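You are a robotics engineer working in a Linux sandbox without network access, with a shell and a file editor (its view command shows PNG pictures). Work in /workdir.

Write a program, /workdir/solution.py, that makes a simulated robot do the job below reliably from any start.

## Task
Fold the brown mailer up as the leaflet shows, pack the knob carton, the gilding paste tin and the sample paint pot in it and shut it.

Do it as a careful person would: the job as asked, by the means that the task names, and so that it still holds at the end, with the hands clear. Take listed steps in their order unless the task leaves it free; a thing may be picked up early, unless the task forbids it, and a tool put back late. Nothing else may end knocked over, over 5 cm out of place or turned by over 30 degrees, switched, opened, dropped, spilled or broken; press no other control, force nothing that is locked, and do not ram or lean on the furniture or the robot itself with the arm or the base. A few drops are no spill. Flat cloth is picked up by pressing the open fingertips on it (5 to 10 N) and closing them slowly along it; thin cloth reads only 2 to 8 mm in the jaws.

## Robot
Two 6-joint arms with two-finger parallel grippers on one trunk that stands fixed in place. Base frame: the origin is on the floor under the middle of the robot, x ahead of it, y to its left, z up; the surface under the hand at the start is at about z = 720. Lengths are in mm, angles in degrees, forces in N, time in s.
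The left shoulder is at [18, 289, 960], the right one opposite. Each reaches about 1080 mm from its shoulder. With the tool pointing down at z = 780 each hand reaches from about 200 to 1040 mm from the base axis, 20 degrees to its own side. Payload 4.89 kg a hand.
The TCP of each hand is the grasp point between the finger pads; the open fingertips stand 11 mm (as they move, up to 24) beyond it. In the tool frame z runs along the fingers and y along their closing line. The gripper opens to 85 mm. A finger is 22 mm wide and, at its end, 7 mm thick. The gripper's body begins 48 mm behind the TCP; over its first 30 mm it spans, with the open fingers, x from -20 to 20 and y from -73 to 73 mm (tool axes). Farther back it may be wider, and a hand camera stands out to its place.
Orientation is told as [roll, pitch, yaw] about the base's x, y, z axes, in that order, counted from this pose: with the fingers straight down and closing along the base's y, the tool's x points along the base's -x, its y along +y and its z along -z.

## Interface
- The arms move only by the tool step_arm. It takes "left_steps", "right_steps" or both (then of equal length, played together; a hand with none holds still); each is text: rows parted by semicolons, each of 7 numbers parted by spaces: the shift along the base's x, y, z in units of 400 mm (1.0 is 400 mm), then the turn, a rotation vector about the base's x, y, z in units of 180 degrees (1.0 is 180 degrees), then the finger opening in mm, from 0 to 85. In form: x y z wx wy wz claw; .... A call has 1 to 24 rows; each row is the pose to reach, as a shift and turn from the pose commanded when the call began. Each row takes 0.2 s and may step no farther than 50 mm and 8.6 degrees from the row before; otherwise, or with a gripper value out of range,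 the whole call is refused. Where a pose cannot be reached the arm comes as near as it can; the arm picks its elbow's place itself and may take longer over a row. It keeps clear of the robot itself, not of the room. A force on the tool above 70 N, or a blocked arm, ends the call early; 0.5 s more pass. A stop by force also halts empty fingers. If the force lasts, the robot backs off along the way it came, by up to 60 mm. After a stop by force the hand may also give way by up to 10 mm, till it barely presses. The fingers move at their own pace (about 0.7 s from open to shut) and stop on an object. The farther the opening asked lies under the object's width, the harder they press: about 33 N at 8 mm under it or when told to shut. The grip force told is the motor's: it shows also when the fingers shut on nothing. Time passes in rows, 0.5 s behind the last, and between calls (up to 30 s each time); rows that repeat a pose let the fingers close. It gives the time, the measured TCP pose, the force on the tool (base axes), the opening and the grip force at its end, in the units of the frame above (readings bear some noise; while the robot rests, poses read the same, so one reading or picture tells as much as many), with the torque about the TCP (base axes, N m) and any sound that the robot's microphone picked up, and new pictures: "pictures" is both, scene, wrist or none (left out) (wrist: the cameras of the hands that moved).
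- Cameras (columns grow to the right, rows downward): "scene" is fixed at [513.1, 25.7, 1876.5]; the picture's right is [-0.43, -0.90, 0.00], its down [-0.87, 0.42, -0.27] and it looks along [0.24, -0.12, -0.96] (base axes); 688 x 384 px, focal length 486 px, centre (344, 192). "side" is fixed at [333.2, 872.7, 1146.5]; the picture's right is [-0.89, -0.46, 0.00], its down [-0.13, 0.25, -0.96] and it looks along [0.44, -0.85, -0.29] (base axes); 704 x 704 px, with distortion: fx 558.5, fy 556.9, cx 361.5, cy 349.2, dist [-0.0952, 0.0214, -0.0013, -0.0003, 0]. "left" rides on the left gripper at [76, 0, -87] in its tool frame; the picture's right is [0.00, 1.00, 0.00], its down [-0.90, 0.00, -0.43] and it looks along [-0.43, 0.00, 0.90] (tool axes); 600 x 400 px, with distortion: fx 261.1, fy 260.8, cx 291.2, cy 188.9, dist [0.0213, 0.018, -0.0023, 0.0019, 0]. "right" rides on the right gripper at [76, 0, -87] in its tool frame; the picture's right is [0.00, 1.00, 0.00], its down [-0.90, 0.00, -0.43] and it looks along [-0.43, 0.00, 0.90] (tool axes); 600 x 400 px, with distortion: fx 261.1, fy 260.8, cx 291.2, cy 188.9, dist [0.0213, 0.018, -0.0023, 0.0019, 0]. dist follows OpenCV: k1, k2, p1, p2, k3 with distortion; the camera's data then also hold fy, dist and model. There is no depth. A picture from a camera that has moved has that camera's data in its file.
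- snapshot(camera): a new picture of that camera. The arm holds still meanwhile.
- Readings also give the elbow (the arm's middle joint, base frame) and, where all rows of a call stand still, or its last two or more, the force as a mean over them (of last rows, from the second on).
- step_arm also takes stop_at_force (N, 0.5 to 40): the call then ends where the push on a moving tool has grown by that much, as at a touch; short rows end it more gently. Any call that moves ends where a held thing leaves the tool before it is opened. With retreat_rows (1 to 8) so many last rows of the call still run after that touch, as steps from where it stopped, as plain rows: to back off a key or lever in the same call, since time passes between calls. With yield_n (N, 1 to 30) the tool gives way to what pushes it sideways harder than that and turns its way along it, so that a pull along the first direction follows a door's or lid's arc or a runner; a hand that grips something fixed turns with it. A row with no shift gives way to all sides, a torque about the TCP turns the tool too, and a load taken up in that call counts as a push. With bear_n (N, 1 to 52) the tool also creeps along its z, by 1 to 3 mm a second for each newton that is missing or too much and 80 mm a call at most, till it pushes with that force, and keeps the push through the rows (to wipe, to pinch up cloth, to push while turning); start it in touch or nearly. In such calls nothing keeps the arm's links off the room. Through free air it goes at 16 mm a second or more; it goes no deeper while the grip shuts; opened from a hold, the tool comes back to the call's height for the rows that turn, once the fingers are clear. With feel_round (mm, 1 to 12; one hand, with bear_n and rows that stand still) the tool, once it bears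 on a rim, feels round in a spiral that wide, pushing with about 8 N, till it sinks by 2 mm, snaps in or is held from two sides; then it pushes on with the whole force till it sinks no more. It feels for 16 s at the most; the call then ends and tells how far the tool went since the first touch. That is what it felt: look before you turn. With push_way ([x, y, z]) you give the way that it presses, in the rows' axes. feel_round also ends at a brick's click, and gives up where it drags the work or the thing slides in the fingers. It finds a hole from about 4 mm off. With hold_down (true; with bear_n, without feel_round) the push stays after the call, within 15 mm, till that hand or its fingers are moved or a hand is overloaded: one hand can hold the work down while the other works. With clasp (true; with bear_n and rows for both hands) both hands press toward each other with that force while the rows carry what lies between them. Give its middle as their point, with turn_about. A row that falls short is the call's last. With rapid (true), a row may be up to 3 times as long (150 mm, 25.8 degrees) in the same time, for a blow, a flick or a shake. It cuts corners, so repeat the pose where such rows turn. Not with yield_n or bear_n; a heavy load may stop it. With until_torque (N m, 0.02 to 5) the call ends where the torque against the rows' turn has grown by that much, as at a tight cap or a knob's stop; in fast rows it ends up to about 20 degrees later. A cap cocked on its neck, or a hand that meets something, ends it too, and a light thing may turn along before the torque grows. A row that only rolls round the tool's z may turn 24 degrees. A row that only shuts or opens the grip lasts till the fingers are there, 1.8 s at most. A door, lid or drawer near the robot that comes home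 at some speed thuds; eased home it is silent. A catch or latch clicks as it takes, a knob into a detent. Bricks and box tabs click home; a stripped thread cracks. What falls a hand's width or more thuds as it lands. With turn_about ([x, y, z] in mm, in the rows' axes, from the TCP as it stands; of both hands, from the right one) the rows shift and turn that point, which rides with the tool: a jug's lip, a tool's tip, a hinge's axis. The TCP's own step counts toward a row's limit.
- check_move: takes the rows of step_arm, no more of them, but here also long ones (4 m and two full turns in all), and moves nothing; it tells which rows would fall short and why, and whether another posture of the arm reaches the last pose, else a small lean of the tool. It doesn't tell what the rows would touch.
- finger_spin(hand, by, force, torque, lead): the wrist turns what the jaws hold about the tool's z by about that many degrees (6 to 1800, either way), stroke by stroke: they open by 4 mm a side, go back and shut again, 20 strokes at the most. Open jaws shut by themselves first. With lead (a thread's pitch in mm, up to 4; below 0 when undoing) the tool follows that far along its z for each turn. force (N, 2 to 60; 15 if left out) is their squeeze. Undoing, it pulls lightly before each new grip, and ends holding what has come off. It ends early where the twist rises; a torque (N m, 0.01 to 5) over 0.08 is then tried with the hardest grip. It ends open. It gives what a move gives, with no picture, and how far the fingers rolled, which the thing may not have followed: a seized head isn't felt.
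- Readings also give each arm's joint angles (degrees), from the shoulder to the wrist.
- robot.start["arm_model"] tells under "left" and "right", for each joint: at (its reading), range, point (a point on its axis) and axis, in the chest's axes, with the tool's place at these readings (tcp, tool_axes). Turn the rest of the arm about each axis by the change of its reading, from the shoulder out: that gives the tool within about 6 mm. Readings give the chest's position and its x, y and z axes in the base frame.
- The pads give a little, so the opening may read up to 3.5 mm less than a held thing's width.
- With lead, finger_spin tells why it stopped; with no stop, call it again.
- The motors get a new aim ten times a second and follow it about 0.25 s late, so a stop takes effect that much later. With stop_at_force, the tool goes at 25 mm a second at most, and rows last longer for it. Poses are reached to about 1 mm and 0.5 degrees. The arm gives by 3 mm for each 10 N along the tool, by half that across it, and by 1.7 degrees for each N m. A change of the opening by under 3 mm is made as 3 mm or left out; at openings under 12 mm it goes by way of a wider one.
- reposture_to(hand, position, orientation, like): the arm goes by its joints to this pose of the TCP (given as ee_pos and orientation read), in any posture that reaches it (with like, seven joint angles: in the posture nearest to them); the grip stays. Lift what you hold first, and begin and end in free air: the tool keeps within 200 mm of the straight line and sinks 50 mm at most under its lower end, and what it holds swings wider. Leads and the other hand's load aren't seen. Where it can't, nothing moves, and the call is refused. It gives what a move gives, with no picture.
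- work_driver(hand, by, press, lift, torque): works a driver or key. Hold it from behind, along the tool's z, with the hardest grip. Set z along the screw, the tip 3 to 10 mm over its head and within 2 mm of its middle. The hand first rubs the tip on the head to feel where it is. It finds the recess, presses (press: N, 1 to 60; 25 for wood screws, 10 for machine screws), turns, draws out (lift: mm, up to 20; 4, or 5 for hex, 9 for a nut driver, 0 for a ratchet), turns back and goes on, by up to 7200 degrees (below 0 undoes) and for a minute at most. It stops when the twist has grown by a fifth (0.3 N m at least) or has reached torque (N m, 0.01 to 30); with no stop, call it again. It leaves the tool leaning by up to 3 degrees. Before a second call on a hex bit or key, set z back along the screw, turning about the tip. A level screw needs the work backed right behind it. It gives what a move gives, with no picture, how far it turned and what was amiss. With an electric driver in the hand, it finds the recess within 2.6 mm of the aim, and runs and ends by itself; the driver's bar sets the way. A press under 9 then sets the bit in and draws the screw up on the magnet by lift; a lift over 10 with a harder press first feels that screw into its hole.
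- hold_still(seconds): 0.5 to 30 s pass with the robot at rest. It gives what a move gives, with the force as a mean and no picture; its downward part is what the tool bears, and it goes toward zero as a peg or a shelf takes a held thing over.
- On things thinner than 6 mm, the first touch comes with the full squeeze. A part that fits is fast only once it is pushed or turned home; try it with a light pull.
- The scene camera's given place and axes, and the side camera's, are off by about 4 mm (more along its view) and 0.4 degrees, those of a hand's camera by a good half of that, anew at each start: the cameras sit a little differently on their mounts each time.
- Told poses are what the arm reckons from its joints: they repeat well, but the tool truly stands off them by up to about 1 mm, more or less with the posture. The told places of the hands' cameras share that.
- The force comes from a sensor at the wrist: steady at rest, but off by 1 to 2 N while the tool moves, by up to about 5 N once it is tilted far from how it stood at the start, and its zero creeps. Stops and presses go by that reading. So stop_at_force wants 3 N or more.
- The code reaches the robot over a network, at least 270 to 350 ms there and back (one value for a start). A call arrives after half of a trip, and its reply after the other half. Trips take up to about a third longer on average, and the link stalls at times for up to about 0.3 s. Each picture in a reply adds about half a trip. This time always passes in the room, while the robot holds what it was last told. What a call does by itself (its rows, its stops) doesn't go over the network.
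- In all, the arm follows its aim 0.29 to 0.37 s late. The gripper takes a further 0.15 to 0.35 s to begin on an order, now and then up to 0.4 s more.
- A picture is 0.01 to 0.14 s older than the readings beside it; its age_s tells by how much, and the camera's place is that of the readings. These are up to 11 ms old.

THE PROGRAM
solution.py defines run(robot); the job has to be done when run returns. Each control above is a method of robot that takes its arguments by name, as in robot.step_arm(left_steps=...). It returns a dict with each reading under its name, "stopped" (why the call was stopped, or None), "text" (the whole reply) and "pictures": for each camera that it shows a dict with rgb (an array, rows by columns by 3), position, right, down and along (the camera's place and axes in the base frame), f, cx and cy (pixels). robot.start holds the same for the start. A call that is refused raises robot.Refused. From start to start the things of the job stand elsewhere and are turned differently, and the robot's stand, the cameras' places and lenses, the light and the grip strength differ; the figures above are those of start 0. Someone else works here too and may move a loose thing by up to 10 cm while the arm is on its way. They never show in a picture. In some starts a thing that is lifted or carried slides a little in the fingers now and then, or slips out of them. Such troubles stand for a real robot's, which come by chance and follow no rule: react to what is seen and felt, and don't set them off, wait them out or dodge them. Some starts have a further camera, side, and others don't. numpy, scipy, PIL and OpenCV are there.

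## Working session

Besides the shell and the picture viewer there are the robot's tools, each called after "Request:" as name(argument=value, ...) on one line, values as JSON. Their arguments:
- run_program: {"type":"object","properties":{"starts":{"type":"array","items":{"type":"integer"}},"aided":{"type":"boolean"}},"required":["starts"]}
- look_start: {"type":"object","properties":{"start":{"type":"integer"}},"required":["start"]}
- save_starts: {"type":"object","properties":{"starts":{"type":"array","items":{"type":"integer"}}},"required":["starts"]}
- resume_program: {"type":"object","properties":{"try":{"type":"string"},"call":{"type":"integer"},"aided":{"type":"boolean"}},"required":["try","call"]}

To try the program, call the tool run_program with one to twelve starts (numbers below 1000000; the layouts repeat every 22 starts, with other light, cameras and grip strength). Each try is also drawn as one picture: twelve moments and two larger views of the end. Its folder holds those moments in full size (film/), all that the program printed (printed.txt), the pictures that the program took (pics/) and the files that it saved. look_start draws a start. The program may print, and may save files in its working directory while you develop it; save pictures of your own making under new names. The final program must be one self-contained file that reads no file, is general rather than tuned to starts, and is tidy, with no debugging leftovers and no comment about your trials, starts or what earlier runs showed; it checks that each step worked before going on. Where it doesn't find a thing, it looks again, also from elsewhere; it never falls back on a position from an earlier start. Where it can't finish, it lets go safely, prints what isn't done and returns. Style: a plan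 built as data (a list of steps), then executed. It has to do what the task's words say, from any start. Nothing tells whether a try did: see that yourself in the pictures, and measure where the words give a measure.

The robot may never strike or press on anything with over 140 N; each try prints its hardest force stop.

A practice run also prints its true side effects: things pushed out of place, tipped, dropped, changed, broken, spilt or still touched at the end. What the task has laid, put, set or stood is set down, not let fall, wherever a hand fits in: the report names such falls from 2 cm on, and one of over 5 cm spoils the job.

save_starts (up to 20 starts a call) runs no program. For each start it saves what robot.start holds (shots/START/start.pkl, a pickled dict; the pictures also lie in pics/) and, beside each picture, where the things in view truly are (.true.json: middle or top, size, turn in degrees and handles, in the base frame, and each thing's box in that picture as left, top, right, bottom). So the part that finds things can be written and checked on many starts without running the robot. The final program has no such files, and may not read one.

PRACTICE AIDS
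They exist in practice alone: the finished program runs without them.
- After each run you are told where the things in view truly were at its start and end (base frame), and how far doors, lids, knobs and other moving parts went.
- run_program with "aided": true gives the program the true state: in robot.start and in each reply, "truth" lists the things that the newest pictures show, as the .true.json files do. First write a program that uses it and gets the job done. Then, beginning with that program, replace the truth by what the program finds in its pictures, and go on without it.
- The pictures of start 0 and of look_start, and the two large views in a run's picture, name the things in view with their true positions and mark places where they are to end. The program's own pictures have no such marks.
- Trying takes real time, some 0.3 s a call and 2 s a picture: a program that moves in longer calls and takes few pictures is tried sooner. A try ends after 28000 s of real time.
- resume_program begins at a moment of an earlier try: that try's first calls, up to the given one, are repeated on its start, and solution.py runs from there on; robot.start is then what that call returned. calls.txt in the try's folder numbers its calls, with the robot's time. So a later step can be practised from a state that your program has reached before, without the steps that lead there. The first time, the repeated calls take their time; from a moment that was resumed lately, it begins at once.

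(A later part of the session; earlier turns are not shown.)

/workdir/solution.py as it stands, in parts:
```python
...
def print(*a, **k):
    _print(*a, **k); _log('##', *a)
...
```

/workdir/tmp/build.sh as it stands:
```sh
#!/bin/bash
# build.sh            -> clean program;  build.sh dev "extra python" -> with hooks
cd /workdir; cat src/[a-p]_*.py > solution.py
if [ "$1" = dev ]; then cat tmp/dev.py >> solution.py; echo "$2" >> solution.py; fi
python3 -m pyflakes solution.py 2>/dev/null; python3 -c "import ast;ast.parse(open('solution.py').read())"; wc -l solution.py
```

```bash
cd /workdir; tmp/build.sh; cmp solution.py tmp/solution_092.py && echo SAME; wc solution.py; python3 -c "import ast;ast.parse(open('solution.py').read());print('parses')"; ls; ls src
```

```text
1426 solution.py
SAME
 1426  8171 65308 solution.py
parses
log.txt
pics
runs
shots
solution.py
src
start0
tmp
a_model.py
b_vision.py
c_arms.py
d_job.py
e_place.py
f_fold.py
g_pack.py
h_shut.py
p_plan.py
```

```bash
cd /workdir; sed -n 1,560p solution.py
```

```text
"""Fold the brown mailer as its leaflet shows, pack the three goods in it and shut it.

Lengths are in mm, angles in degrees, forces in N. Most places are told in the mailer's own
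frame: u runs across it (to the robot's right once it lies square), v towards the lid, z up
from the table. A side is -1 (left) or +1 (right).
"""
import re
from collections import namedtuple
from functools import partial

import cv2
import numpy as np
from scipy.ndimage import map_coordinates, uniform_filter1d
from scipy.spatial.transform import Rotation

TABLE = 720.0
UP = np.array([0.0, 0.0, 1.0])
LEFT, RIGHT = -1, 1
HAND = {LEFT: "left", RIGHT: "right"}


class Setback(Exception):
    """A step did not go as it should."""


def require(condition, complaint):
    if not condition:
        raise Setback(complaint)


# ---------------------------------------------------------------- geometry

def sind(angle):
    return np.sin(np.radians(angle))


def cosd(angle):
    return np.cos(np.radians(angle))


def unit(vector):
    return np.asarray(vector, float) / np.linalg.norm(vector)


def heading(azimuth):
    return np.array([cosd(azimuth), sind(azimuth), 0.0])


def wrap(angle, period=360):
    return (angle + period / 2) % period - period / 2


def turn(axis, angle):
    return cv2.Rodrigues(unit(axis) * np.radians(angle))[0]


# ---------------------------------------------------------------- the mailer

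CARD = 3.0
Panel = namedtuple("Panel", "parent hinge azimuth outline")


def mirrored(outline):
    return [(-u, v) for u, v in reversed(outline)]


def symmetric(outline):
    return outline + mirrored(outline)


def cut_blank():
    """The panels of the flat blank: each with a point on its crease and the way it points."""
    panels = {
        "base": Panel(None, (0, 0), 0, symmetric([(93.3, -56.5), (93.3, 56.5)])),
        "front wall": Panel("base", (0, -56.5), -90, symmetric([(90, -114), (90, -56.5)])),
        "back wall": Panel("base", (0, 56.5), 90, symmetric([(90, 56.5), (90, 114.7)])),
        "lid": Panel("back wall", (0, 114.7), 90, symmetric([(81.7, 114.7), (81.7, 224.4)])),
        "tuck": Panel("lid", (0, 224.4), 90,
                      symmetric([(76.5, 224.4), (76.5, 260), (72, 270.6), (61.5, 275)])),
    }
    ear = [(90, 59.5), (139, 59.5), (141, 61.5), (141, 97.5), (117, 110.5), (90, 112)]
    right_half = [
        ("front ear", "front wall", 90, [(u, -v) for u, v in reversed(ear)]),
        ("back ear", "back wall", 90, ear),
        ("outer wall", "base", 93.3, [(93.3, -58), (151.3, -58), (151.3, 58), (93.3, 58)]),
        ("wall top", "outer wall", 151.3, [(151.3, -54), (158, -54), (158, 54), (151.3, 54)]),
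        ("inner wall", "wall top", 158, [(158, -54), (213.5, -51), (213.5, 51), (158, 54)]),
        ("wing", "lid", 81.7, [(81.7, 116), (100, 123), (115, 138), (127, 158), (130, 170),
                               (130, 199), (88, 214), (81.7, 220)]),
    ]
    for side, hand in HAND.items():
        for name, parent, crease, outline in right_half:
            panels[f"{hand} {name}"] = Panel(
                parent if parent in panels else f"{hand} {parent}", (side * crease, 0),
                90 - 90 * side, outline if side > 0 else mirrored(outline))
    return panels


def rim_points(outline, spacing=5.0):
    """Points along an anticlockwise outline, each with the outward direction there."""
    points, normals = [], []
    for start, end in zip(outline, outline[1:] + outline[:1]):
        edge = np.subtract(end, start)
        count = max(1, round(np.linalg.norm(edge) / spacing))
        points += [start + edge * (k + 0.5) / count for k in range(count)]
        normals += [unit([edge[1], -edge[0]])] * count
    return np.array(points), np.array(normals)


PANELS = cut_blank()
RIMS = {name: rim_points(panel.outline) for name, panel in PANELS.items()}


class Mailer:
    """Where the mailer lies, and how far each crease is folded."""

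    def __init__(self, x, y, yaw, folds=None):
        self.origin = np.array([x, y, TABLE])
        self.yaw = wrap(yaw)
        self.axes = turn(UP, yaw)
        self.folds = dict.fromkeys(list(PANELS)[1:], 0.0) | (folds or {})

    def changed(self, shift=(0, 0), spin=0, folds=None):
        return Mailer(*(self.origin[:2] + shift), self.yaw + spin, self.folds | (folds or {}))

    def point(self, u, v, z=0):
        return self.origin + self.axes @ (u, v, z)

    def local(self, point):
        return (point - self.origin) @ self.axes

    def placements(self):
        """For each panel, the rotation and shift that take its flat middle plane to the room."""
        placed = {"base": (self.axes, self.origin + UP * CARD / 2)}
        for name, angle in self.folds.items():
            panel = PANELS[name]
            axes, shift = placed[panel.parent]
            fold = turn(heading(panel.azimuth - 90), angle)
            hinge = np.array([*panel.hinge, 0])
            placed[name] = (axes @ fold, shift + axes @ (hinge - fold @ hinge))
        return placed

    def faces(self):
        """The corners of each panel, on both of its faces."""
        return [np.vstack([np.array(PANELS[name].outline) @ axes[:, :2].T + shift + axes[:, 2] * z
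                           for z in (-CARD / 2, CARD / 2)])
                for name, (axes, shift) in self.placements().items()]

    def rims(self):
        """Rim points of all panels, with the outward direction and the panel's normal."""
        parts = [(RIMS[name][0] @ axes[:, :2].T + shift, RIMS[name][1] @ axes[:, :2].T,
                  np.tile(axes[:, 2], (len(RIMS[name][0]), 1)))
                 for name, (axes, shift) in self.placements().items()]
        return [np.vstack(part) for part in zip(*parts)]


# ---------------------------------------------------------------- seeing the mailer

CARD_WARMTH = 0.33  # log(red / blue) of the card, over that of the grey table
BENCH = ((400, 900), (-650, 420))  # the part of the table that is searched, in x and y


def finger_mask(opening):
    """The part of a hand camera's picture that the fingers take up."""
    right = [(36 + 1.25 * opening, 198), (58 + 1.6 * opening, 248), (320, 362 - 0.5 * opening),
             (320, 420)]
    return np.int32(symmetric(right)) + (292, 0)


class View:
    """One picture, freed of distortion, with its colours judged against the table's."""

    def __init__(self, picture, opening=None):
        self.lens = np.array([[picture["f"], 0, picture["cx"]],
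                              [0, picture.get("fy", picture["f"]), picture["cy"]], [0, 0, 1]])
        self.told_position = np.array(picture["position"], float)
        self.told_axes = np.array([picture[key] for key in ("right", "down", "along")], float)
        self.remount(np.zeros(6))
        distortion = np.array(picture.get("dist", [0] * 5), float)
        rgb = np.asarray(picture["rgb"], np.float32)
        self.rgb = cv2.undistort(rgb, self.lens, distortion)
        clear = cv2.undistort(np.ones(rgb.shape[:2], np.float32), self.lens, distortion)
        if opening is not None:
            cv2.fillPoly(clear, [finger_mask(opening)], 0)
        self.clear = clear > 0.99
        self.colour = np.log(cv2.GaussianBlur(self.rgb, (0, 0), 0.8) + 4)
        self.colour -= self.table_colour()
        warmth = self.colour[..., 0] - self.colour[..., 2]
        greyish = (warmth > -0.2) & (self.colour.mean(axis=2) > np.log(0.38))
        card = np.clip((warmth - 0.55 * CARD_WARMTH) / 0.1, -1, 1)
        self.card = (card * self.clear * ((card > 0) | greyish)).astype(np.float32)
        self.cloth = (self.clear & (warmth < -0.35)).astype(np.float32)

    def remount(self, error):
        """Correct the camera's told place by a shift and a turn in its own axes."""
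        self.position = self.told_position + error[:3] @ self.told_axes
        self.axes = cv2.Rodrigues(np.radians(error[3:]))[0] @ self.told_axes

    def project(self, points):
        seen = (points - self.position) @ self.axes.T @ self.lens.T
        return seen[..., :2] / np.maximum(seen[..., 2:], 1.0)

    def cast(self, points, z):
        """Where the lines of sight through the points meet the level z."""
        rays = points - self.position
        return self.position + rays * (z - self.position[2]) / np.minimum(rays[:, 2:], -20)

    @staticmethod
    def sample(image, pixels):
        """The image between its pixels; zero outside it."""
        where = [pixels[..., 1], pixels[..., 0]]
        if image.ndim == 2:
            return map_coordinates(image, where, order=1, output=np.float32)
        return np.stack([map_coordinates(image[..., k], where, order=1) for k in range(3)], -1)

    def table_colour(self):
        """The log colour of the table: the least warm of the large, lit areas on the bench."""
        pixels = self.project(grid(*BENCH, 6, TABLE)).reshape(-1, 2)
        colours = self.sample(self.colour, pixels[self.sample(self.clear, pixels) > 0.99])
        require(len(colours) > 100, "the table is not in view")
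        light = colours.mean(axis=1)
        colours = colours[light > np.percentile(light, 80) - 0.45]
        warmth = colours[:, 0] - colours[:, 2]
        levels = np.arange(-0.4, 1.2, 0.01)
        votes = (np.abs(warmth - levels[:, None]) < 0.03).sum(axis=1)
        level = levels[np.argmax(votes > 0.45 * votes.max())]
        return np.median(colours[np.abs(warmth - level - 0.03) < 0.06], axis=0)

    def silhouette(self, mailer):
        mask = np.zeros(self.card.shape, np.uint8)
        for corners in mailer.faces():
            pixels = np.clip(self.project(corners), -5000, 5000)
            cv2.fillConvexPoly(mask, cv2.convexHull(np.int32(pixels * 16)), 1, shift=4)
        return mask

    def agreement(self, mailer):
        """Card-coloured pixels that the mailer would cover, less table-coloured ones."""
        return cv2.mean(self.card * self.silhouette(mailer))[0] * self.card.size

    def outline(self, mailer):
        """The rim points in the picture, moved out by the card's thickness, and their normals."""
        points, outward, normal = mailer.rims()
        pixels = self.project(points)
        across = (self.project(points + np.cross(normal, outward)) - pixels)[:, ::-1] * (1, -1)
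        across /= np.linalg.norm(across, axis=1, keepdims=True) + 1e-9
        across *= np.sign(((self.project(points + outward) - pixels) * across).sum(1))[:, None]
        thickness = np.abs(((self.project(points + normal * CARD / 2) - pixels) * across).sum(1))
        return pixels + across * thickness[:, None], across

    def edges(self, mailer, span):
        """Search across the mailer's expected silhouette for the step from card to table.

        Gives the rim points that found one, where, their normals, and how many were tried.
        """
        pixels, across = self.outline(mailer)
        mask = self.silhouette(mailer)
        tried = np.ones(len(pixels), bool)
        for distance in (2.5, 6):
            tried &= self.sample(mask, pixels + across * distance) < 0.3
        for distance in (-4, 4):
            tried &= np.abs(self.sample(self.card, pixels + across * distance)) > 0.05
        index = np.flatnonzero(tried)
        pixels, across = pixels[index, None], across[index, None]
        offsets = np.arange(-span - 3, span + 3.1, 0.5)
        profile = self.sample(self.card, pixels + across * offsets[:, None])
        profile = uniform_filter1d(profile, 5, axis=1)
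        step = np.minimum(profile[:, :-12], 1) - profile[:, 12:]
        sharp = profile[:, 4:-8] - profile[:, 8:-4]
        best = np.argmax(step + 0.5 * sharp - 0.3 * np.abs(offsets[6:-6]) / span, axis=1)
        pixels = pixels + across * offsets[6:-6][best][:, None, None]
        colours = self.sample(self.rgb, pixels + across * np.arange(-4, 4.1, 0.5)[:, None])
        inside, outside = colours[:, :2].mean(1), colours[:, -2:].mean(1)
        share = np.einsum("nkc,nc->nk", colours - outside[:, None], inside - outside)
        share = np.clip(share / (((inside - outside) ** 2).sum(1)[:, None] + 1), 0, 1)
        found = pixels[:, 0] + across[:, 0] * (share[:, 2:-2].sum(1) * 0.5 - 3.25)[:, None]
        good = step[np.arange(len(best)), best] > 1.3
        return index[good], found[good], across[good, 0], len(index)


def grid(xs, ys, pitch, z):
    x, y = np.meshgrid(np.arange(*xs, pitch), np.arange(*ys, pitch), indexing="ij")
    return np.dstack([x, y, np.full(x.shape, z)])


def search_place(views, mailer, spins, pitch=4):
    """The place and turn in which the mailer best covers what is card-coloured."""
    places = grid((150, 1250), (-800, 700), pitch, TABLE + CARD)
    seen = np.array([view.sample(view.card, view.project(places)) for view in views])
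    evidence = (seen.sum(0) / np.maximum((seen != 0).sum(0), 1)).astype(np.float32)
    half, best = 300 // pitch, (-np.inf, None)
    for spin in spins:
        shape = np.zeros((2 * half + 1,) * 2, np.float32)
        for corners in mailer.changed(spin=spin).faces():
            corners = views[0].cast(corners, TABLE + CARD) - mailer.origin
            outline = np.int32((corners[:, 1::-1] / pitch + half) * 16)
            cv2.fillConvexPoly(shape, cv2.convexHull(outline), 1, shift=4)
        template = 2 * shape - cv2.dilate(shape, np.ones((13, 13), np.uint8))
        scores = cv2.matchTemplate(evidence, template, cv2.TM_CCORR)
        row, column = np.unravel_index(scores.argmax(), scores.shape)
        if scores.max() > best[0]:
            shift = places[row + half, column + half] - mailer.origin
            best = (scores.max(), mailer.changed(shift[:2], spin))
    return best[1]


def search_folds(view, mailer, names):
    """Try each doubtful crease at all angles and keep the one that explains the picture."""
    for name in [*names] * 2:
        trials = [mailer] + [mailer.changed(folds={name: angle}) for angle in range(0, 101, 5)]
        mailer = max(trials, key=lambda trial: view.agreement(trial) + 60 * (trial is mailer))
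    return mailer


def fit_mailer(views, mailer, loose=(), mount=None, spans=(14, 8, 4, 2, 2)):
    """Fit the mailer's place and its loose creases to the edges in the views.

    With a mount error given, that is fitted as well. Gives the mailer, the mount error and the
    share of the expected silhouette that was found where the fit puts it.
    """
    def trial(x):
        for view in views if mount is not None else ():
            view.remount(x[-6:])
        return mailer.changed(x[:2], x[2], {name: mailer.folds[name] + change
                                            for name, change in zip(loose, x[3:])})

    def misses(x):
        moved = trial(x)
        return np.concatenate([((view.outline(moved)[0][index] - found) * across).sum(1)
                               for view, (index, found, across, _) in zip(views, edges)])

    spread = [30, 30, 10] + [4] * len(loose) + ([] if mount is None else [1] * 3 + [0.1] * 3)
    stiffness = 1 / np.array(spread, float) ** 2
    x = np.r_[np.zeros(3 + len(loose)), [] if mount is None else mount]
    for span in spans:
        edges = [view.edges(trial(x), span) for view in views]
        miss = misses(x)
        slopes = np.column_stack([(misses(x + 0.05 * e) - miss) / 0.05 for e in np.eye(len(x))])
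        change = np.zeros(len(x))
        for _ in range(6):
            weighted = slopes.T / (1 + ((miss + slopes @ change) / (0.3 * span)) ** 2)
            change = -np.linalg.solve(weighted @ slopes + np.diag(stiffness),
                                      weighted @ miss + stiffness * x)
        x = x + change
    share = (np.abs(misses(x)) < 1.6).sum() / max(sum(edge[3] for edge in edges), 40)
    return trial(x), x[-6:], share


# ---------------------------------------------------------------- seeing the goods

Top = namedtuple("Top", "width length height tone")  # a round top has no length
Sighting = namedtuple("Sighting", "score place azimuth")


def top_outline(top):
    if top.length is None:
        return [top.width / 2 * heading(azimuth)[:2] for azimuth in range(0, 360, 6)]
    return symmetric([(top.length / 2, -top.width / 2), (top.length / 2, top.width / 2)])


def tone_match(colour, tone):
    """How well log colours, taken against the table's, suit a tone: 1 at best."""
    pale = np.clip((colour[..., 2] - np.log(0.55)) / 0.2, -1, 1)
    gold = np.clip((colour[..., 1] - colour[..., 2] - 0.25) / 0.1, -2, 1)
    return {"pale": pale, "dark": -pale, "gold": gold}[tone]


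def find_top(view, top, floor, middle, radius, pitch, taken=()):
    """The best match for a good's top: by its outline, and a little by its tone.

    It is sought near middle, but not at the places that other goods have taken.
    """
    half = int(40 / pitch)
    places = grid(*[(c - radius - 40, c + radius + 40) for c in middle[:2]], pitch,
                  TABLE + floor + top.height)
    pixels = view.project(places)
    colour = view.sample(view.colour, pixels)
    dx, dy = np.gradient(cv2.GaussianBlur(colour, (0, 0), 0.8), axis=(0, 1))
    strength = (dx * dx + dy * dy).sum(2) + 0.05 ** 2
    clear = cv2.erode(view.sample(view.clear, pixels), np.ones((5, 5))) > 0.99
    features = np.dstack([(dx * dx - dy * dy).sum(2) / strength, 2 * (dx * dy).sum(2) / strength,
                          tone_match(colour, top.tone), np.sqrt(strength)]) * clear[..., None]
    points, normals = rim_points(top_outline(top), pitch)
    middles = places[half:-half, half:-half] - top.height * UP
    free = np.all([np.linalg.norm(middles - place, axis=2) > 28 for place in taken], axis=0)
    best = None
    for azimuth in np.arange(0, 180, 2 * pitch) if top.length else [0]:
        axes = turn(UP, azimuth)[:2, :2]
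        nx, ny = (normals @ axes.T).T
        template = np.zeros((2 * half + 1, 2 * half + 1, 4), np.float32)
        for channel, scale, weight in ((0, 1, nx * nx - ny * ny), (1, 1, 2 * nx * ny),
                                       (2, 0.8, 0.15), (3, 1, 0.3)):
            cells = np.rint(scale * points @ axes.T / pitch + half).astype(int)
            np.add.at(template, (*cells.T, channel), weight / len(points))
        scores = cv2.matchTemplate(features.astype(np.float32), template, cv2.TM_CCORR) * free
        if best is None or scores.max() > best.score:
            best = Sighting(scores.max(), middles.reshape(-1, 3)[scores.argmax()], azimuth)
    return best


# ---------------------------------------------------------------- moving the hands

Pose = namedtuple("Pose", "position axes opening", defaults=(None, None, None))
STAY = Pose()
FINGERS_DOWN = np.diag([-1.0, 1.0, -1.0])
REACH = 23.5  # from the TCP to the shut fingertips


def reach(opening):
    return np.interp(opening, [0, 15, 30, 45, 60, 70, 85],
                     [REACH, 23.8, 23.1, 21.4, 18.6, 16.1, 11])


def tilted(azimuth, angle, camera):
    """Tool axes: fingers down, the camera on the given side, the wrist then leant to azimuth."""
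    x = heading(camera)
    return turn(heading(azimuth + 90), angle) @ np.column_stack([x, np.cross(-UP, x), -UP])


def upright(camera=-90):
    return tilted(0, 0, camera)


def pitched(angle):
    """The turn that leans the wrist towards the front of the mailer."""
    return turn((1, 0, 0), angle)


def aim(point, axes, opening=None, tip=(0, 0, REACH)):
    """The pose that puts a point of the tool, usually the shut fingertips, on the given point."""
    return Pose(np.asarray(point, float) - axes @ tip, axes, opening)


def shifted(pose, shift):
    return pose._replace(position=pose.position + shift)


def lean_and_spin(side, axes):
    """An orientation as a lean and a spin about the vertical that stays in the wrist's range."""
    lean = np.cross(-UP, axes[:, 2])
    lean *= np.arctan2(np.linalg.norm(lean), -axes[2, 2]) / (np.linalg.norm(lean) + 1e-12)
    spun = cv2.Rodrigues(-lean)[0] @ axes @ FINGERS_DOWN
    spin = np.degrees(np.arctan2(spun[1, 0], spun[0, 0]))
    return np.r_[np.degrees(lean[:2]), wrap(spin - 35 * side) + 35 * side]


def orientation(lean_x, lean_y, spin):
    lean = cv2.Rodrigues(np.radians([lean_x, lean_y, 0.0]))[0]
    return lean @ turn(UP, spin) @ FINGERS_DOWN


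class Arms:
    """The two hands. Poses and forces are told in `frame`, a Mailer; speeds in mm a row."""

    def __init__(self, robot, frame):
        self.robot, self.frame, self.reply = robot, frame, robot.start
        self.aims = {side: self.measured(side, min(self.width(side), 85)) for side in HAND}
        self.pushes = {}
        self.clicks = 0

    def reading(self, side, name):
        return np.array(self.reply[f"{HAND[side]}_{name}"], float)

    def measured(self, side, opening):
        axes = Rotation.from_euler("xyz", self.reading(side, "orientation"), degrees=True)
        return Pose(self.reading(side, "ee_pos"), axes.as_matrix() @ FINGERS_DOWN, opening)

    def width(self, side):
        return float(self.reading(side, "gripper_width"))

    def force(self, side):
        return self.reading(side, "contact_force") @ self.frame.axes

    def local(self, pose):
        return Pose(self.frame.local(pose.position), self.frame.axes.T @ pose.axes, pose.opening)

    def pose(self, side):
        return self.local(self.aims[side])

    def lag(self, side):
        return np.linalg.norm(self.reading(side, "ee_pos") - self.aims[side].position)

    def take_stock(self, side):
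        """Count further moves from where the hand really is."""
        self.aims[side] = self.measured(side, self.aims[side].opening)

    def rows(self, side, path, speed):
        position, axes, opening = self.aims[side]
        start, rows = np.r_[position, lean_and_spin(side, axes)], []
        for pose in path:
            end = start.copy()
            if pose.position is not None:
                end[:3] = self.frame.point(*pose.position)
            if pose.axes is not None:
                end[3:] = lean_and_spin(side, self.frame.axes @ pose.axes)
            if pose.opening is not None:
                opening = pose.opening
            way = end - start
            angle = np.linalg.norm(way[3:5]) + abs(way[5])
            count = int(np.ceil(max(np.linalg.norm(way[:3]) / speed, angle / 8.4, 1) - 1e-6))
            rows += [Pose(row[:3], orientation(*row[3:]), opening)
                     for row in np.linspace(start, end, count + 1)[1:]]
            start = end
        return rows

    def as_text(self, side, rows):
        position, axes, _ = self.aims[side]
        numbers = [[*(row.position - position) / 400,
                    *Rotation.from_matrix(row.axes @ axes.T).as_rotvec() / np.pi, row.opening]
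                   for row in rows]
        return "; ".join(" ".join(f"{number:.5f}" for number in row) for row in numbers)

    def move(self, paths, speed=40, carrying=False, **options):
        """Lead each hand through its poses. Tells whether a touch that was asked for ended it."""
        rows = {side: self.rows(side, path, speed) for side, path in paths.items()}
        count = max(map(len, rows.values()))
        for first in range(0, count, 24):
            part = {side: (own + own[-1:] * count)[first:min(first + 24, count)]
                    for side, own in rows.items()}
            steps = {f"{HAND[side]}_steps": self.as_text(side, part[side]) for side in part}
            self.reply = self.robot.step_arm(**steps, **options)
            self.clicks += "click" in str(self.reply.get("heard"))
            self.aims.update({side: own[-1] for side, own in part.items()})
            stopped = self.reply["stopped"]
            short = "bear_n" not in options and max(map(self.lag, part)) > 30
            if stopped or short or "bear_n" in options:
                for side in part:
                    self.take_stock(side)
            if stopped and "held thing left" in stopped:
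                require(not carrying, "the load slipped out of the fingers")
                done = first + int(re.search(r"\d+", stopped + "1")[0])
                rest = {side: list(map(self.local, own[done:] or own[-1:]))
                        for side, own in rows.items()}
                return self.move(rest, speed, **options)
            if stopped or short:
                require(stopped, "a hand fell short of its way")
                require("stop_at_force" in options, f"a hand was stopped: {stopped}")
                return True
        return False

    def travel(self, paths, speed=40):
        """Move to poses in free air, and make up for what earlier pushes have left over."""
        self.move(paths, speed)
        ends = {side: self.pose(side) for side in paths}
        astray = {side: [ends[side]] for side in paths if self.lag(side) > 2}
        for side in paths:
            if self.lag(side) > 0.9:
                self.take_stock(side)
        if astray:
            self.move(astray, speed)

    def ease(self, side):
        """Stop pressing, so that the hand does not leap forward once it is free."""
        here = self.measured(side, self.aims[side].opening)
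        self.move({side: [self.local(here), STAY]}, 10)

    def touch(self, side, pose, force=3):
        return self.move({side: [pose]}, 3, stop_at_force=force)

    def grip(self, side, opening):
        self.move({side: [Pose(opening=opening)]})
```

```bash
cd /workdir; sed -n 561,1000p solution.py
```

```text
        return self.width(side)

    def bear(self, side, force, way=-UP):
        """Push on what the hand touches, and keep the push while the other hand works."""
        self.pushes[side] = unit(way)
        self.move({side: [STAY] * 5}, bear_n=force, hold_down=True,
                  push_way=[float(part) for part in self.frame.axes @ unit(way)])

    def hold_down(self, side, u, v, axes, force, brace=(0, 0), height=70, thickness=CARD):
        """Pin something to the table. The push slants to make up for the give of the arm."""
        spot = np.array([u, v, thickness])
        clearance = 7 + 11 * np.hypot(*axes[:2, 2])
        self.travel({side: [aim(spot - axes[:, 2] * height, axes, 0),
                            aim(spot + clearance * UP, axes)]})
        require(self.touch(side, aim((u, v, -3), axes), 4), "nothing under the holding hand")
        self.bear(side, force, np.array([0.02 + 0.1 * side, -0.26, -1]) + (*brace, 0))

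    def back_off(self, side, distance=70):
        """End a push, if there is one, and draw the hand back along its fingers."""
        position, axes, _ = self.pose(side)
        position = position - 20 * self.pushes.pop(side, np.zeros(3))
        self.move({side: [Pose(position), Pose(position - distance * axes[:, 2])]}, 20)
        self.take_stock(side)

    def view(self, camera, reply=None):
        """What a camera shows now, or showed in an earlier reply."""
        reply = reply or self.robot.snapshot(camera=camera)
        return View(reply["pictures"][camera], self.reply.get(f"{camera}_gripper_width"))


# ---------------------------------------------------------------- keeping track

STATION = Mailer(540, 0, -90)  # where both hands work well on the mailer
FROM_ABOVE = [Pose(place, upright(), 0)
              for place in ((0, -20, 250), (70, -50, 290), (-70, -50, 290))]
GOOD_FIT, FAIR_FIT = 0.75, 0.6
Fit = namedtuple("Fit", "share mailer")


def parked(side):
    return Pose(np.array([side * 260, -40, 170]), upright(), 0)


class Job:
    """The arms, and what is known of the mailer, the goods in it and the right hand's camera."""

    def __init__(self, robot):
        self.arms = Arms(robot, STATION)
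        self.mailer = STATION
        self.mount = np.zeros(6)
        self.packed = []

    def park(self, *sides):
        """Take the hands up, out to their sides and round the lid to the front."""
        paths = {}
        for side in sides or HAND:
            u, v, z = self.arms.pose(side).position
            paths[side] = [Pose((u, v, max(z, 160))), Pose((side * 260, v, max(z, 160)), upright()),
                           parked(side)]
        self.arms.travel(paths)

    def view_from(self, pose):
        self.arms.travel({RIGHT: [pose]})
        view = self.arms.view("right")
        view.remount(self.mount)
        return view

    def explain(self, view, mailer, expected):
        """The state of the mailer that fits the view best, and how well it does."""
        trials = [search_folds(view, start, expected)
                  for start in (mailer.changed(folds=expected), mailer)]
        mailer = max(trials, key=view.agreement)
        loose = [name for name, angle in mailer.folds.items()
                 if angle > 8 or name in expected or (name == "lid" and angle != 0)]
        mailer, _, share = fit_mailer([view], mailer, loose)
        return Fit(share, mailer)

    def look(self, expected=None, lookouts=FROM_ABOVE):
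        """Measure the mailer afresh; the expected creases may stand at any angle."""
        expected = expected or {}
        self.park()
        folded = {name: angle for name, angle in self.mailer.folds.items() if angle > 8}
        fits = []
        for lookout in lookouts:
            view = self.view_from(lookout)
            fits.append(self.explain(view, self.mailer, expected))
            if fits[-1].share < GOOD_FIT:
                moved = search_place([view], self.mailer.changed(folds=expected), range(-40, 41, 4))
                moved = moved.changed(folds=self.mailer.folds)
                fits += [self.explain(view, moved, names)
                         for names in (expected, folded | expected)]
            best = max(fits, key=lambda fit: fit.share)
            if best.share >= GOOD_FIT:
                break
        self.arms.travel({RIGHT: [parked(RIGHT)]})
        require(best.share >= FAIR_FIT, "the mailer cannot be made out")
        self.mailer = self.arms.frame = best.mailer
        return view


# ---------------------------------------------------------------- laying the blank square

PIVOT = (0, 45)  # the middle of the flat blank's weight
# Pairs of edge points, each with the way to push there, that turn the blank anticlockwise.
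COUPLES = [(((185, -52.5), 90), ((-185, 52.5), -90)),
           (((76.5, 243), 180), ((-141, -80), 0)),
           (((70, -114), 90), ((-109, 206.5), -70))]


def find_blank(job):
    """Find the flat blank anywhere on the bench, then measure it from above."""
    if job.mailer is STATION:
        views = [job.arms.view(name, job.arms.robot.start) for name in ("scene", "right", "left")]
        job.mailer = search_place(views, STATION, range(0, 360, 4))
    job.arms.frame = STATION
    job.arms.travel({LEFT: [shifted(parked(LEFT), (-40, 0, 60))]})
    for offset in ((0, -30, 330), (80, -120, 360), (-60, -60, 290)):
        middle = STATION.local(job.mailer.point(*PIVOT))
        view = job.view_from(Pose(middle + offset, upright(), 0))
        mailer, _, share = fit_mailer([view], job.mailer, mount=job.mount)
        if share < GOOD_FIT:
            found = search_place([view, job.arms.view("scene")], job.mailer, range(0, 360, 4))
            mailer, _, share = fit_mailer([view], found, mount=job.mount)
        if share >= GOOD_FIT:
            job.mailer = mailer
            return view
    raise Setback("the blank is not to be seen")


def cloth_on(mailer, view):
    """If a cloth lies over the blank's edge, a spot on it that is clear of the blank."""
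    points, outward, _ = mailer.rims()
    covered = view.sample(view.cloth, view.project(points + 3 * outward)) > 0.5
    if covered.sum() < 2:
        return None
    middle = points[covered].mean(axis=0)
    spots = np.array([middle + radius * heading(azimuth)
                      for radius in (22, 30, 40) for azimuth in range(0, 360, 15)])
    spots = spots[[np.linalg.norm(points - spot, axis=1).min() > 19 for spot in spots]]
    depth = view.sample(cv2.GaussianBlur(view.cloth, (0, 0), 5), view.project(spots + 10 * UP))
    return spots[np.argmax(depth - 0.01 * np.linalg.norm(spots - middle, axis=1))]


def misplacement(mailer):
    """How far the blank has to be shifted, and turned, to lie at the station."""
    return (STATION.point(*PIVOT) - mailer.point(*PIVOT)) @ STATION.axes, wrap(-90 - mailer.yaw)


def drag_blank(arms, mailer, shift, cloth):
    """Pull the blank along under the shut fingertips, which slip a little on it.

    A cloth that lies on it is pinned meanwhile, so that it stays where it is.
    """
    side = RIGHT if cloth is None else LEFT
    if cloth is not None:
        arms.hold_down(RIGHT, *STATION.local(cloth)[:2], tilted(-60, 25, -90), 15, thickness=45)
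    start = STATION.local(mailer.point(0, 30, CARD)) + 12 * unit(shift)
    arms.travel({side: [aim(start + 80 * UP, upright(), 0), aim(start + 8 * UP, upright())]})
    require(arms.touch(side, aim(start - 5 * UP, upright())), "no card under the hand")
    pressed = shifted(arms.pose(side), -UP * (6 if cloth is None else 14))
    arms.move({side: [pressed, shifted(pressed, shift / 0.72), STAY]}, 20)
    arms.back_off(side)
    if cloth is not None:
        arms.back_off(RIGHT, 150)


def turn_blank(arms, mailer, angle):
    """Turn the blank about its middle, pushing on two cut edges, as far as the hands can."""
    choices = []
    for couple in COUPLES:
        couple = [((np.sign(angle) * u, v), way if angle > 0 else 180 - way)
                  for (u, v), way in couple]
        couple.sort(key=lambda push: -mailer.point(*push[0])[1])
        x, y, _ = mailer.point(*couple[0][0]) - mailer.point(*couple[1][0])
        skew = np.degrees(np.arctan2(-x, y))
        part = np.clip(skew + angle, -55, 55) - skew
        if abs(skew) <= 55:
            choices.append((abs(angle - part) + 0.01 * max(abs(skew), abs(skew + part)),
                            part, couple))
    _, part, couple = min(choices, key=lambda choice: choice[0])

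    def paths(*moments):
        """Each moment: the turn so far, the fingertips' gap to the edges, and their height."""
        poses = {side: [] for side in HAND}
        for side, (spot, way) in zip(HAND, couple):
            camera = way + 180 * round((180 - mailer.yaw - part / 2 - way) / 180)
            for spin, gap, height in moments:
                tip = (*spot, levels[side] + height) - (11 + gap) * heading(way) - (*PIVOT, 0)
                poses[side].append(aim(turn(UP, spin) @ tip + (*PIVOT, 0),
                                       upright(camera + spin), 0))
        return poses

    arms.frame, levels = mailer, dict.fromkeys(HAND, 0)
    arms.travel(paths((0, 14, 90), (0, 14, 8)))
    for side, (low,) in paths((0, 14, -5)).items():
        require(arms.touch(side, low), "no table under the hand")
        levels[side] = arms.pose(side).position[2] - REACH
        require(levels[side] < 6, "something is in the way")
    spins = np.linspace(0, part, int(abs(part) / 4) + 2)
    arms.move(paths((0, 14, 0.6), (0, 0, 0.6)), 4)
    arms.move(paths(*[(spin, 0, 0.6) for spin in spins], (part, 0, 0.6)), 14)
    arms.travel(paths((part, 5, 3), (part, 10, 130)))


def lay_square(job):
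    for _ in range(10):
        view = find_blank(job)
        shift, angle = misplacement(job.mailer)
        if np.linalg.norm(shift) > (40 if abs(angle) > 4 else 25):
            drag_blank(job.arms, job.mailer, shift, cloth_on(job.mailer, view))
            job.mailer = job.mailer.changed((STATION.axes @ shift)[:2])
        elif abs(angle) > 4:
            turn_blank(job.arms, job.mailer, angle)
        else:
            job.arms.frame = job.mailer
            return
    raise Setback("the blank does not come square")


def calibrate(job):
    """See the blank from three sides: what does not agree is the error of the camera's mount."""
    require(job.arms.frame is job.mailer is not STATION, "the blank does not lie square")
    views = [job.view_from(pose) for pose in (Pose((0, 10, 300), upright(-90), 0),
                                              Pose((0, 50, 260), upright(90), 0),
                                              Pose((20, 30, 220), upright(0), 0))]
    mailer, mount, share = fit_mailer(views, job.mailer, mount=job.mount)
    require(share >= FAIR_FIT, "the views of the blank do not agree")
    job.mailer, job.arms.frame, job.mount = mailer, mailer, mount


# ---------------------------------------------------------------- folding the tray

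FLAP = ("outer wall", "wall top", "inner wall")


def both(side, angle, *names):
    return {f"{HAND[side]} {name}": angle for name in names}


def at_edge(hinge, azimuth, radius, angle, lean, above=0):
    """The fingertips' leading edge at a panel that points to azimuth and is raised by angle."""
    raised = turn(heading(azimuth - 90), angle)
    point = np.array([*hinge, CARD / 2]) + raised @ (radius * heading(azimuth) + above * UP)
    return aim(point, tilted(azimuth, lean, azimuth), 0, (-11, 0, REACH))


def pry(arms, side, hinge, azimuth, length, angle, force):
    """Lift a flat panel by its cut edge: the fingertips press on that, and friction takes it up."""
    def edge(angle, beyond, above):
        return at_edge(hinge, azimuth, length + beyond, angle, 2, above)

    outward = heading(azimuth)
    arms.travel({side: [edge(0, 8, 70), edge(0, 8, 6)]})
    zero = arms.force(side)
    require(arms.touch(side, edge(0, 8, -5)), "no table under the hand")
    level = (arms.pose(side).position - edge(0, 8, -1.1).position) * UP
    bite = force / 3.5
    for _ in range(4):
        arms.move({side: [shifted(edge(0, -bite, -1), level), STAY, STAY]}, 4)
        lack = force - (arms.force(side) - zero) @ outward
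        if abs(lack) < 2.5:
            break
        bite += np.clip(lack / 3, -3, 4)
    offset = level - outward * (bite - force / 3)
    arms.move({side: [shifted(edge(a, -force / 3, -1), offset) for a in range(5, angle + 1, 5)]}, 4)
    arms.travel({side: [shifted(edge(angle, 15, 0), offset)]}, 10)


def swing(hinge, azimuth, length, angles, leans, overlap):
    """Poses in which the fingertips, a little way under a panel, push it up through the angles."""
    poses = []
    for angle in angles:
        lean = np.interp(angle, *leans)
        slant = min(angle + lean, 90)
        pose = at_edge(hinge, azimuth, length - overlap * sind(slant), angle, lean,
                       -CARD / 2 - overlap * cosd(slant))
        lowest = min((pose.position + pose.axes @ (x, 0, REACH))[2] for x in (-11, 11))
        poses.append(shifted(pose, max(0, 3 - lowest) * UP))
    return poses


def fold_front_wall(job):
    arms, wall, leans = job.arms, ((25, -56.5), -90), ((30, 70), (0, 45))
    arms.hold_down(LEFT, 0, 30, tilted(160, 30, -90), 45, brace=(0, -0.2))
    if job.mailer.folds["front wall"] < 12:
        pry(arms, RIGHT, *wall, 57.5, 45, 22)
    else:
        arms.travel({RIGHT: [at_edge(*wall, 75, 0, 0, 90)]})
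    push = swing(*wall, 57.5, [15, 25, 40, 55, 70, 85, 100, 115, 133, 133], leans, 10)
    arms.move({RIGHT: [at_edge(*wall, 69.5, 0, 0, 4), *push]}, 12)
    arms.travel({RIGHT: [*swing(*wall, 57.5, [110, 90, 70, 60], leans, 10),
                         aim((40, -110, 110), upright())]}, 25)
    job.park(RIGHT)
    arms.back_off(LEFT)


def start_back_crease(job):
    """The back wall has no free edge: pin it, and tip the base up by the front wall instead."""
    def tipped(angle, opening=None):
        axes = tilted(90, 0.6 * angle, 0)
        return aim((40, 56.5 - 113 * cosd(angle), CARD / 2 + 113 * sind(angle)), axes, opening,
                   (0, 0, 38))

    arms = job.arms
    arms.hold_down(LEFT, -55, 90, tilted(140, 30, 180), 25)
    arms.travel({RIGHT: [shifted(tipped(0, 85), 70 * UP), tipped(0)]})
    require(arms.grip(RIGHT, 0) > 1, "the front wall is not between the fingers")
    arms.move({RIGHT: [tipped(angle) for angle in (10, 20, 30, 40, 50, 60, 70, 70, 55, 40)]}, 15,
              carrying=True)
    arms.back_off(LEFT, 150)
    arms.move({RIGHT: [tipped(angle) for angle in (30, 20, 10, 0)],
               LEFT: [aim((-220, 0, 150), tilted(180, 40, -90))]}, 15)
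    arms.grip(RIGHT, 60)
    arms.back_off(RIGHT)


def hold_flap(arms, side):
    arms.hold_down(side, side * 132, 0, tilted(90 - 90 * side, 38, -90), 25)


def fold_back_wall(job):
    """Push the lid over from behind, which folds the crease below it."""
    def behind(angle):
        gap = CARD / 2 + 11 * sind(angle) + max(37 * cosd(angle), -5 * cosd(angle))
        return aim((108, 56.5 + 128 * cosd(angle) + gap * sind(angle),
                    max(12, CARD / 2 + 128 * sind(angle) - gap * cosd(angle))), axes)

    arms, axes = job.arms, tilted(0, 45, -90)
    hold_flap(arms, LEFT)
    arms.travel({RIGHT: [aim((200, 130, 130), axes, 0), aim((155, 180, 14), axes)]}, 25)
    arms.move({RIGHT: [behind(angle)
                       for angle in (15, 25, 35, 45, 60, 75, 90, 105, 120, 130, 139, 139)]}, 25)
    arms.travel({RIGHT: [*map(behind, (120, 100, 80, 60)), aim((200, 130, 110), axes)]}, 30)
    arms.back_off(LEFT)


# Fingertip paths round the ears of one side: u, v, z, and the wrist's lean along u and v.
BACK_EAR = [(185, 100, 80, 45, 0), (128, 95, 16, 45, 0), (130, 60, 16, 42, -8),
            (122, 35, 16, 35, -15), (100, 20, 14, 15, -22), (75, 22, 14, 5, -22),
            (60, 32, 14, 0, -20), (56, 39, 14, 0, -15), (72, 20, 14, 0, -15),
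            (65, -5, 90, 0, -12), (128, -60, 100, 0, 0)]
FRONT_EAR = [(140, -110, 90, 15, -10), (128, -95, 14, 15, -10), (130, -60, 14, 25, -10),
             (122, -35, 16, 32, 0), (100, -20, 15, 25, 8), (75, -22, 14, 12, 10),
             (60, -32, 14, 0, 10), (56, -39, 14, 0, 8), (72, -20, 14, 0, 0), (65, -5, 90, 0, 0)]


def fold_ears(job, side):
    arms = job.arms
    hold_flap(arms, -side)
    for name, path in (("back ear", BACK_EAR), ("front ear", FRONT_EAR)):
        if job.mailer.folds[f"{HAND[side]} {name}"] < 65:
            poses = [aim((side * u, v, z),
                         tilted(np.degrees(np.arctan2(lv, side * lu)), np.hypot(lu, lv), -90), 0)
                     for u, v, z, lu, lv in path]
            arms.travel({side: poses[:2]})
            arms.move({side: poses[2:8]}, 14)
            arms.travel({side: poses[8:]}, 25)
    arms.back_off(-side)


def caging(side, outer, inner, along, opening):
    """The fingers round the inner wall of a side flap, so far along it from its crease.

    Outer and inner wall rise at the given angles, and the latter lies on the lower finger.
    """
    def rising(angle):
        return np.array([side * cosd(angle), 0, sind(angle)])

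    tip = (side * 93.3, 0, CARD / 2) + 64.7 * rising(outer) + along * rising(inner)
    return aim(tip + 4 * rising(inner - 90), tilted(0, side * (90 - max(inner, 40)), -90), opening,
               (0, -side * opening / 2, reach(opening)))


def raise_flap(job, side):
    """Lift the long side flap off the table and crease it at the base."""
    arms, azimuth = job.arms, 90 - 90 * side
    outer, top, inner = (job.mailer.folds[name] for name in both(side, 0, *FLAP))
    arms.hold_down(-side, -side * 20, 0, tilted(azimuth + 180, 9, -90), 40,
                   brace=(side * 0.15, 0), height=100)
    inner += outer + top
    if inner < 12:
        pry(arms, side, (side * 154.6, 0), azimuth, 58.9, 55, 17)
        outer, inner = 0, 23
    beside, inner = caging(side, outer, inner - 11, 68, 40), max(inner, 40)
    arms.travel({side: [shifted(beside, 70 * UP), beside]})
    arms.move({side: [caging(side, outer, inner, 16, opening)
                      for opening in (40, 30, 20, 9, 9, 9)]}, 10)
    arms.move({side: [caging(side, angle, np.interp(angle, [outer, 90], [inner, 90]), 16, 9)
                      for angle in np.linspace(outer, 99, 12)] + [STAY] * 2}, 12)
    arms.travel({side: [caging(side, 80, 85, 16, 9), caging(side, 60, 75, 16, 30),
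                        caging(side, 50, 70, 100, 30)]}, 20)
    arms.back_off(-side, 100)


def hold_ears(arms, side):
    """Stand front and back wall upright by pressing down on the tops of their ears.

    Gives the pose in which the fingers just rest there.
    """
    def on_ears(wall):
        slant, lean = wall - 50, np.interp(wall, [72, 88], [0, 10])
        opening = min(85, 2 * (52 - 61.5 * sind(slant)))
        v = (56.5 - 54.5 * sind(slant)) * sind(lean) / max(np.tan(np.radians(slant)), 0.3)
        u = np.interp(wall, [62, 82], [95, 88])
        return aim((side * u, v, CARD / 2 + 54.5 * cosd(slant)),
                   tilted(-90, lean, 90 - 90 * side), opening, (0, 0, reach(opening)))

    least = min(arms.frame.folds["front wall"], arms.frame.folds["back wall"]) - 6
    path = [on_ears(max(wall, least))
            for wall in (55, 55, 58, 62, 66, 70, 74, 78, 82, 86, 90, 92, 92)]
    arms.travel({side: [shifted(path[0], height * UP) for height in (90, 14)]})
    zero = arms.force(side)
    arms.move({side: [shifted(pose, -2 * UP) for pose in path for _ in range(2)]
               + [shifted(path[-1], -16 * UP), STAY]}, 4)
    require((arms.force(side) - zero)[2] > 20, "the fingers slipped off the ears")
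    return path[-1]


def over_wall(u, z, opening, pitch=15):
    return aim((u, 0, z), pitched(pitch) @ upright(), opening)


def hold_wall(arms, side, pitch=15):
    """Hold the tray down by its finished side wall."""
    arms.travel({side: [over_wall(side * 90, z, 36, pitch) for z in (100, 24)]})
    require(5 < arms.grip(side, 0) < 16, "the side wall is not between the fingers")
    arms.bear(side, 25)


def release_wall(arms, side):
    arms.pushes.pop(side)
    arms.grip(side, 36)


def astride(side, u, z, opening, lean):
    """The outer fingertip at u and z, the fingers closing across a side wall."""
    return aim((side * u, 0, z), pitched(15) @ tilted(0, side * lean, -90), opening,
               (0, -side * opening / 2, reach(opening)))
```

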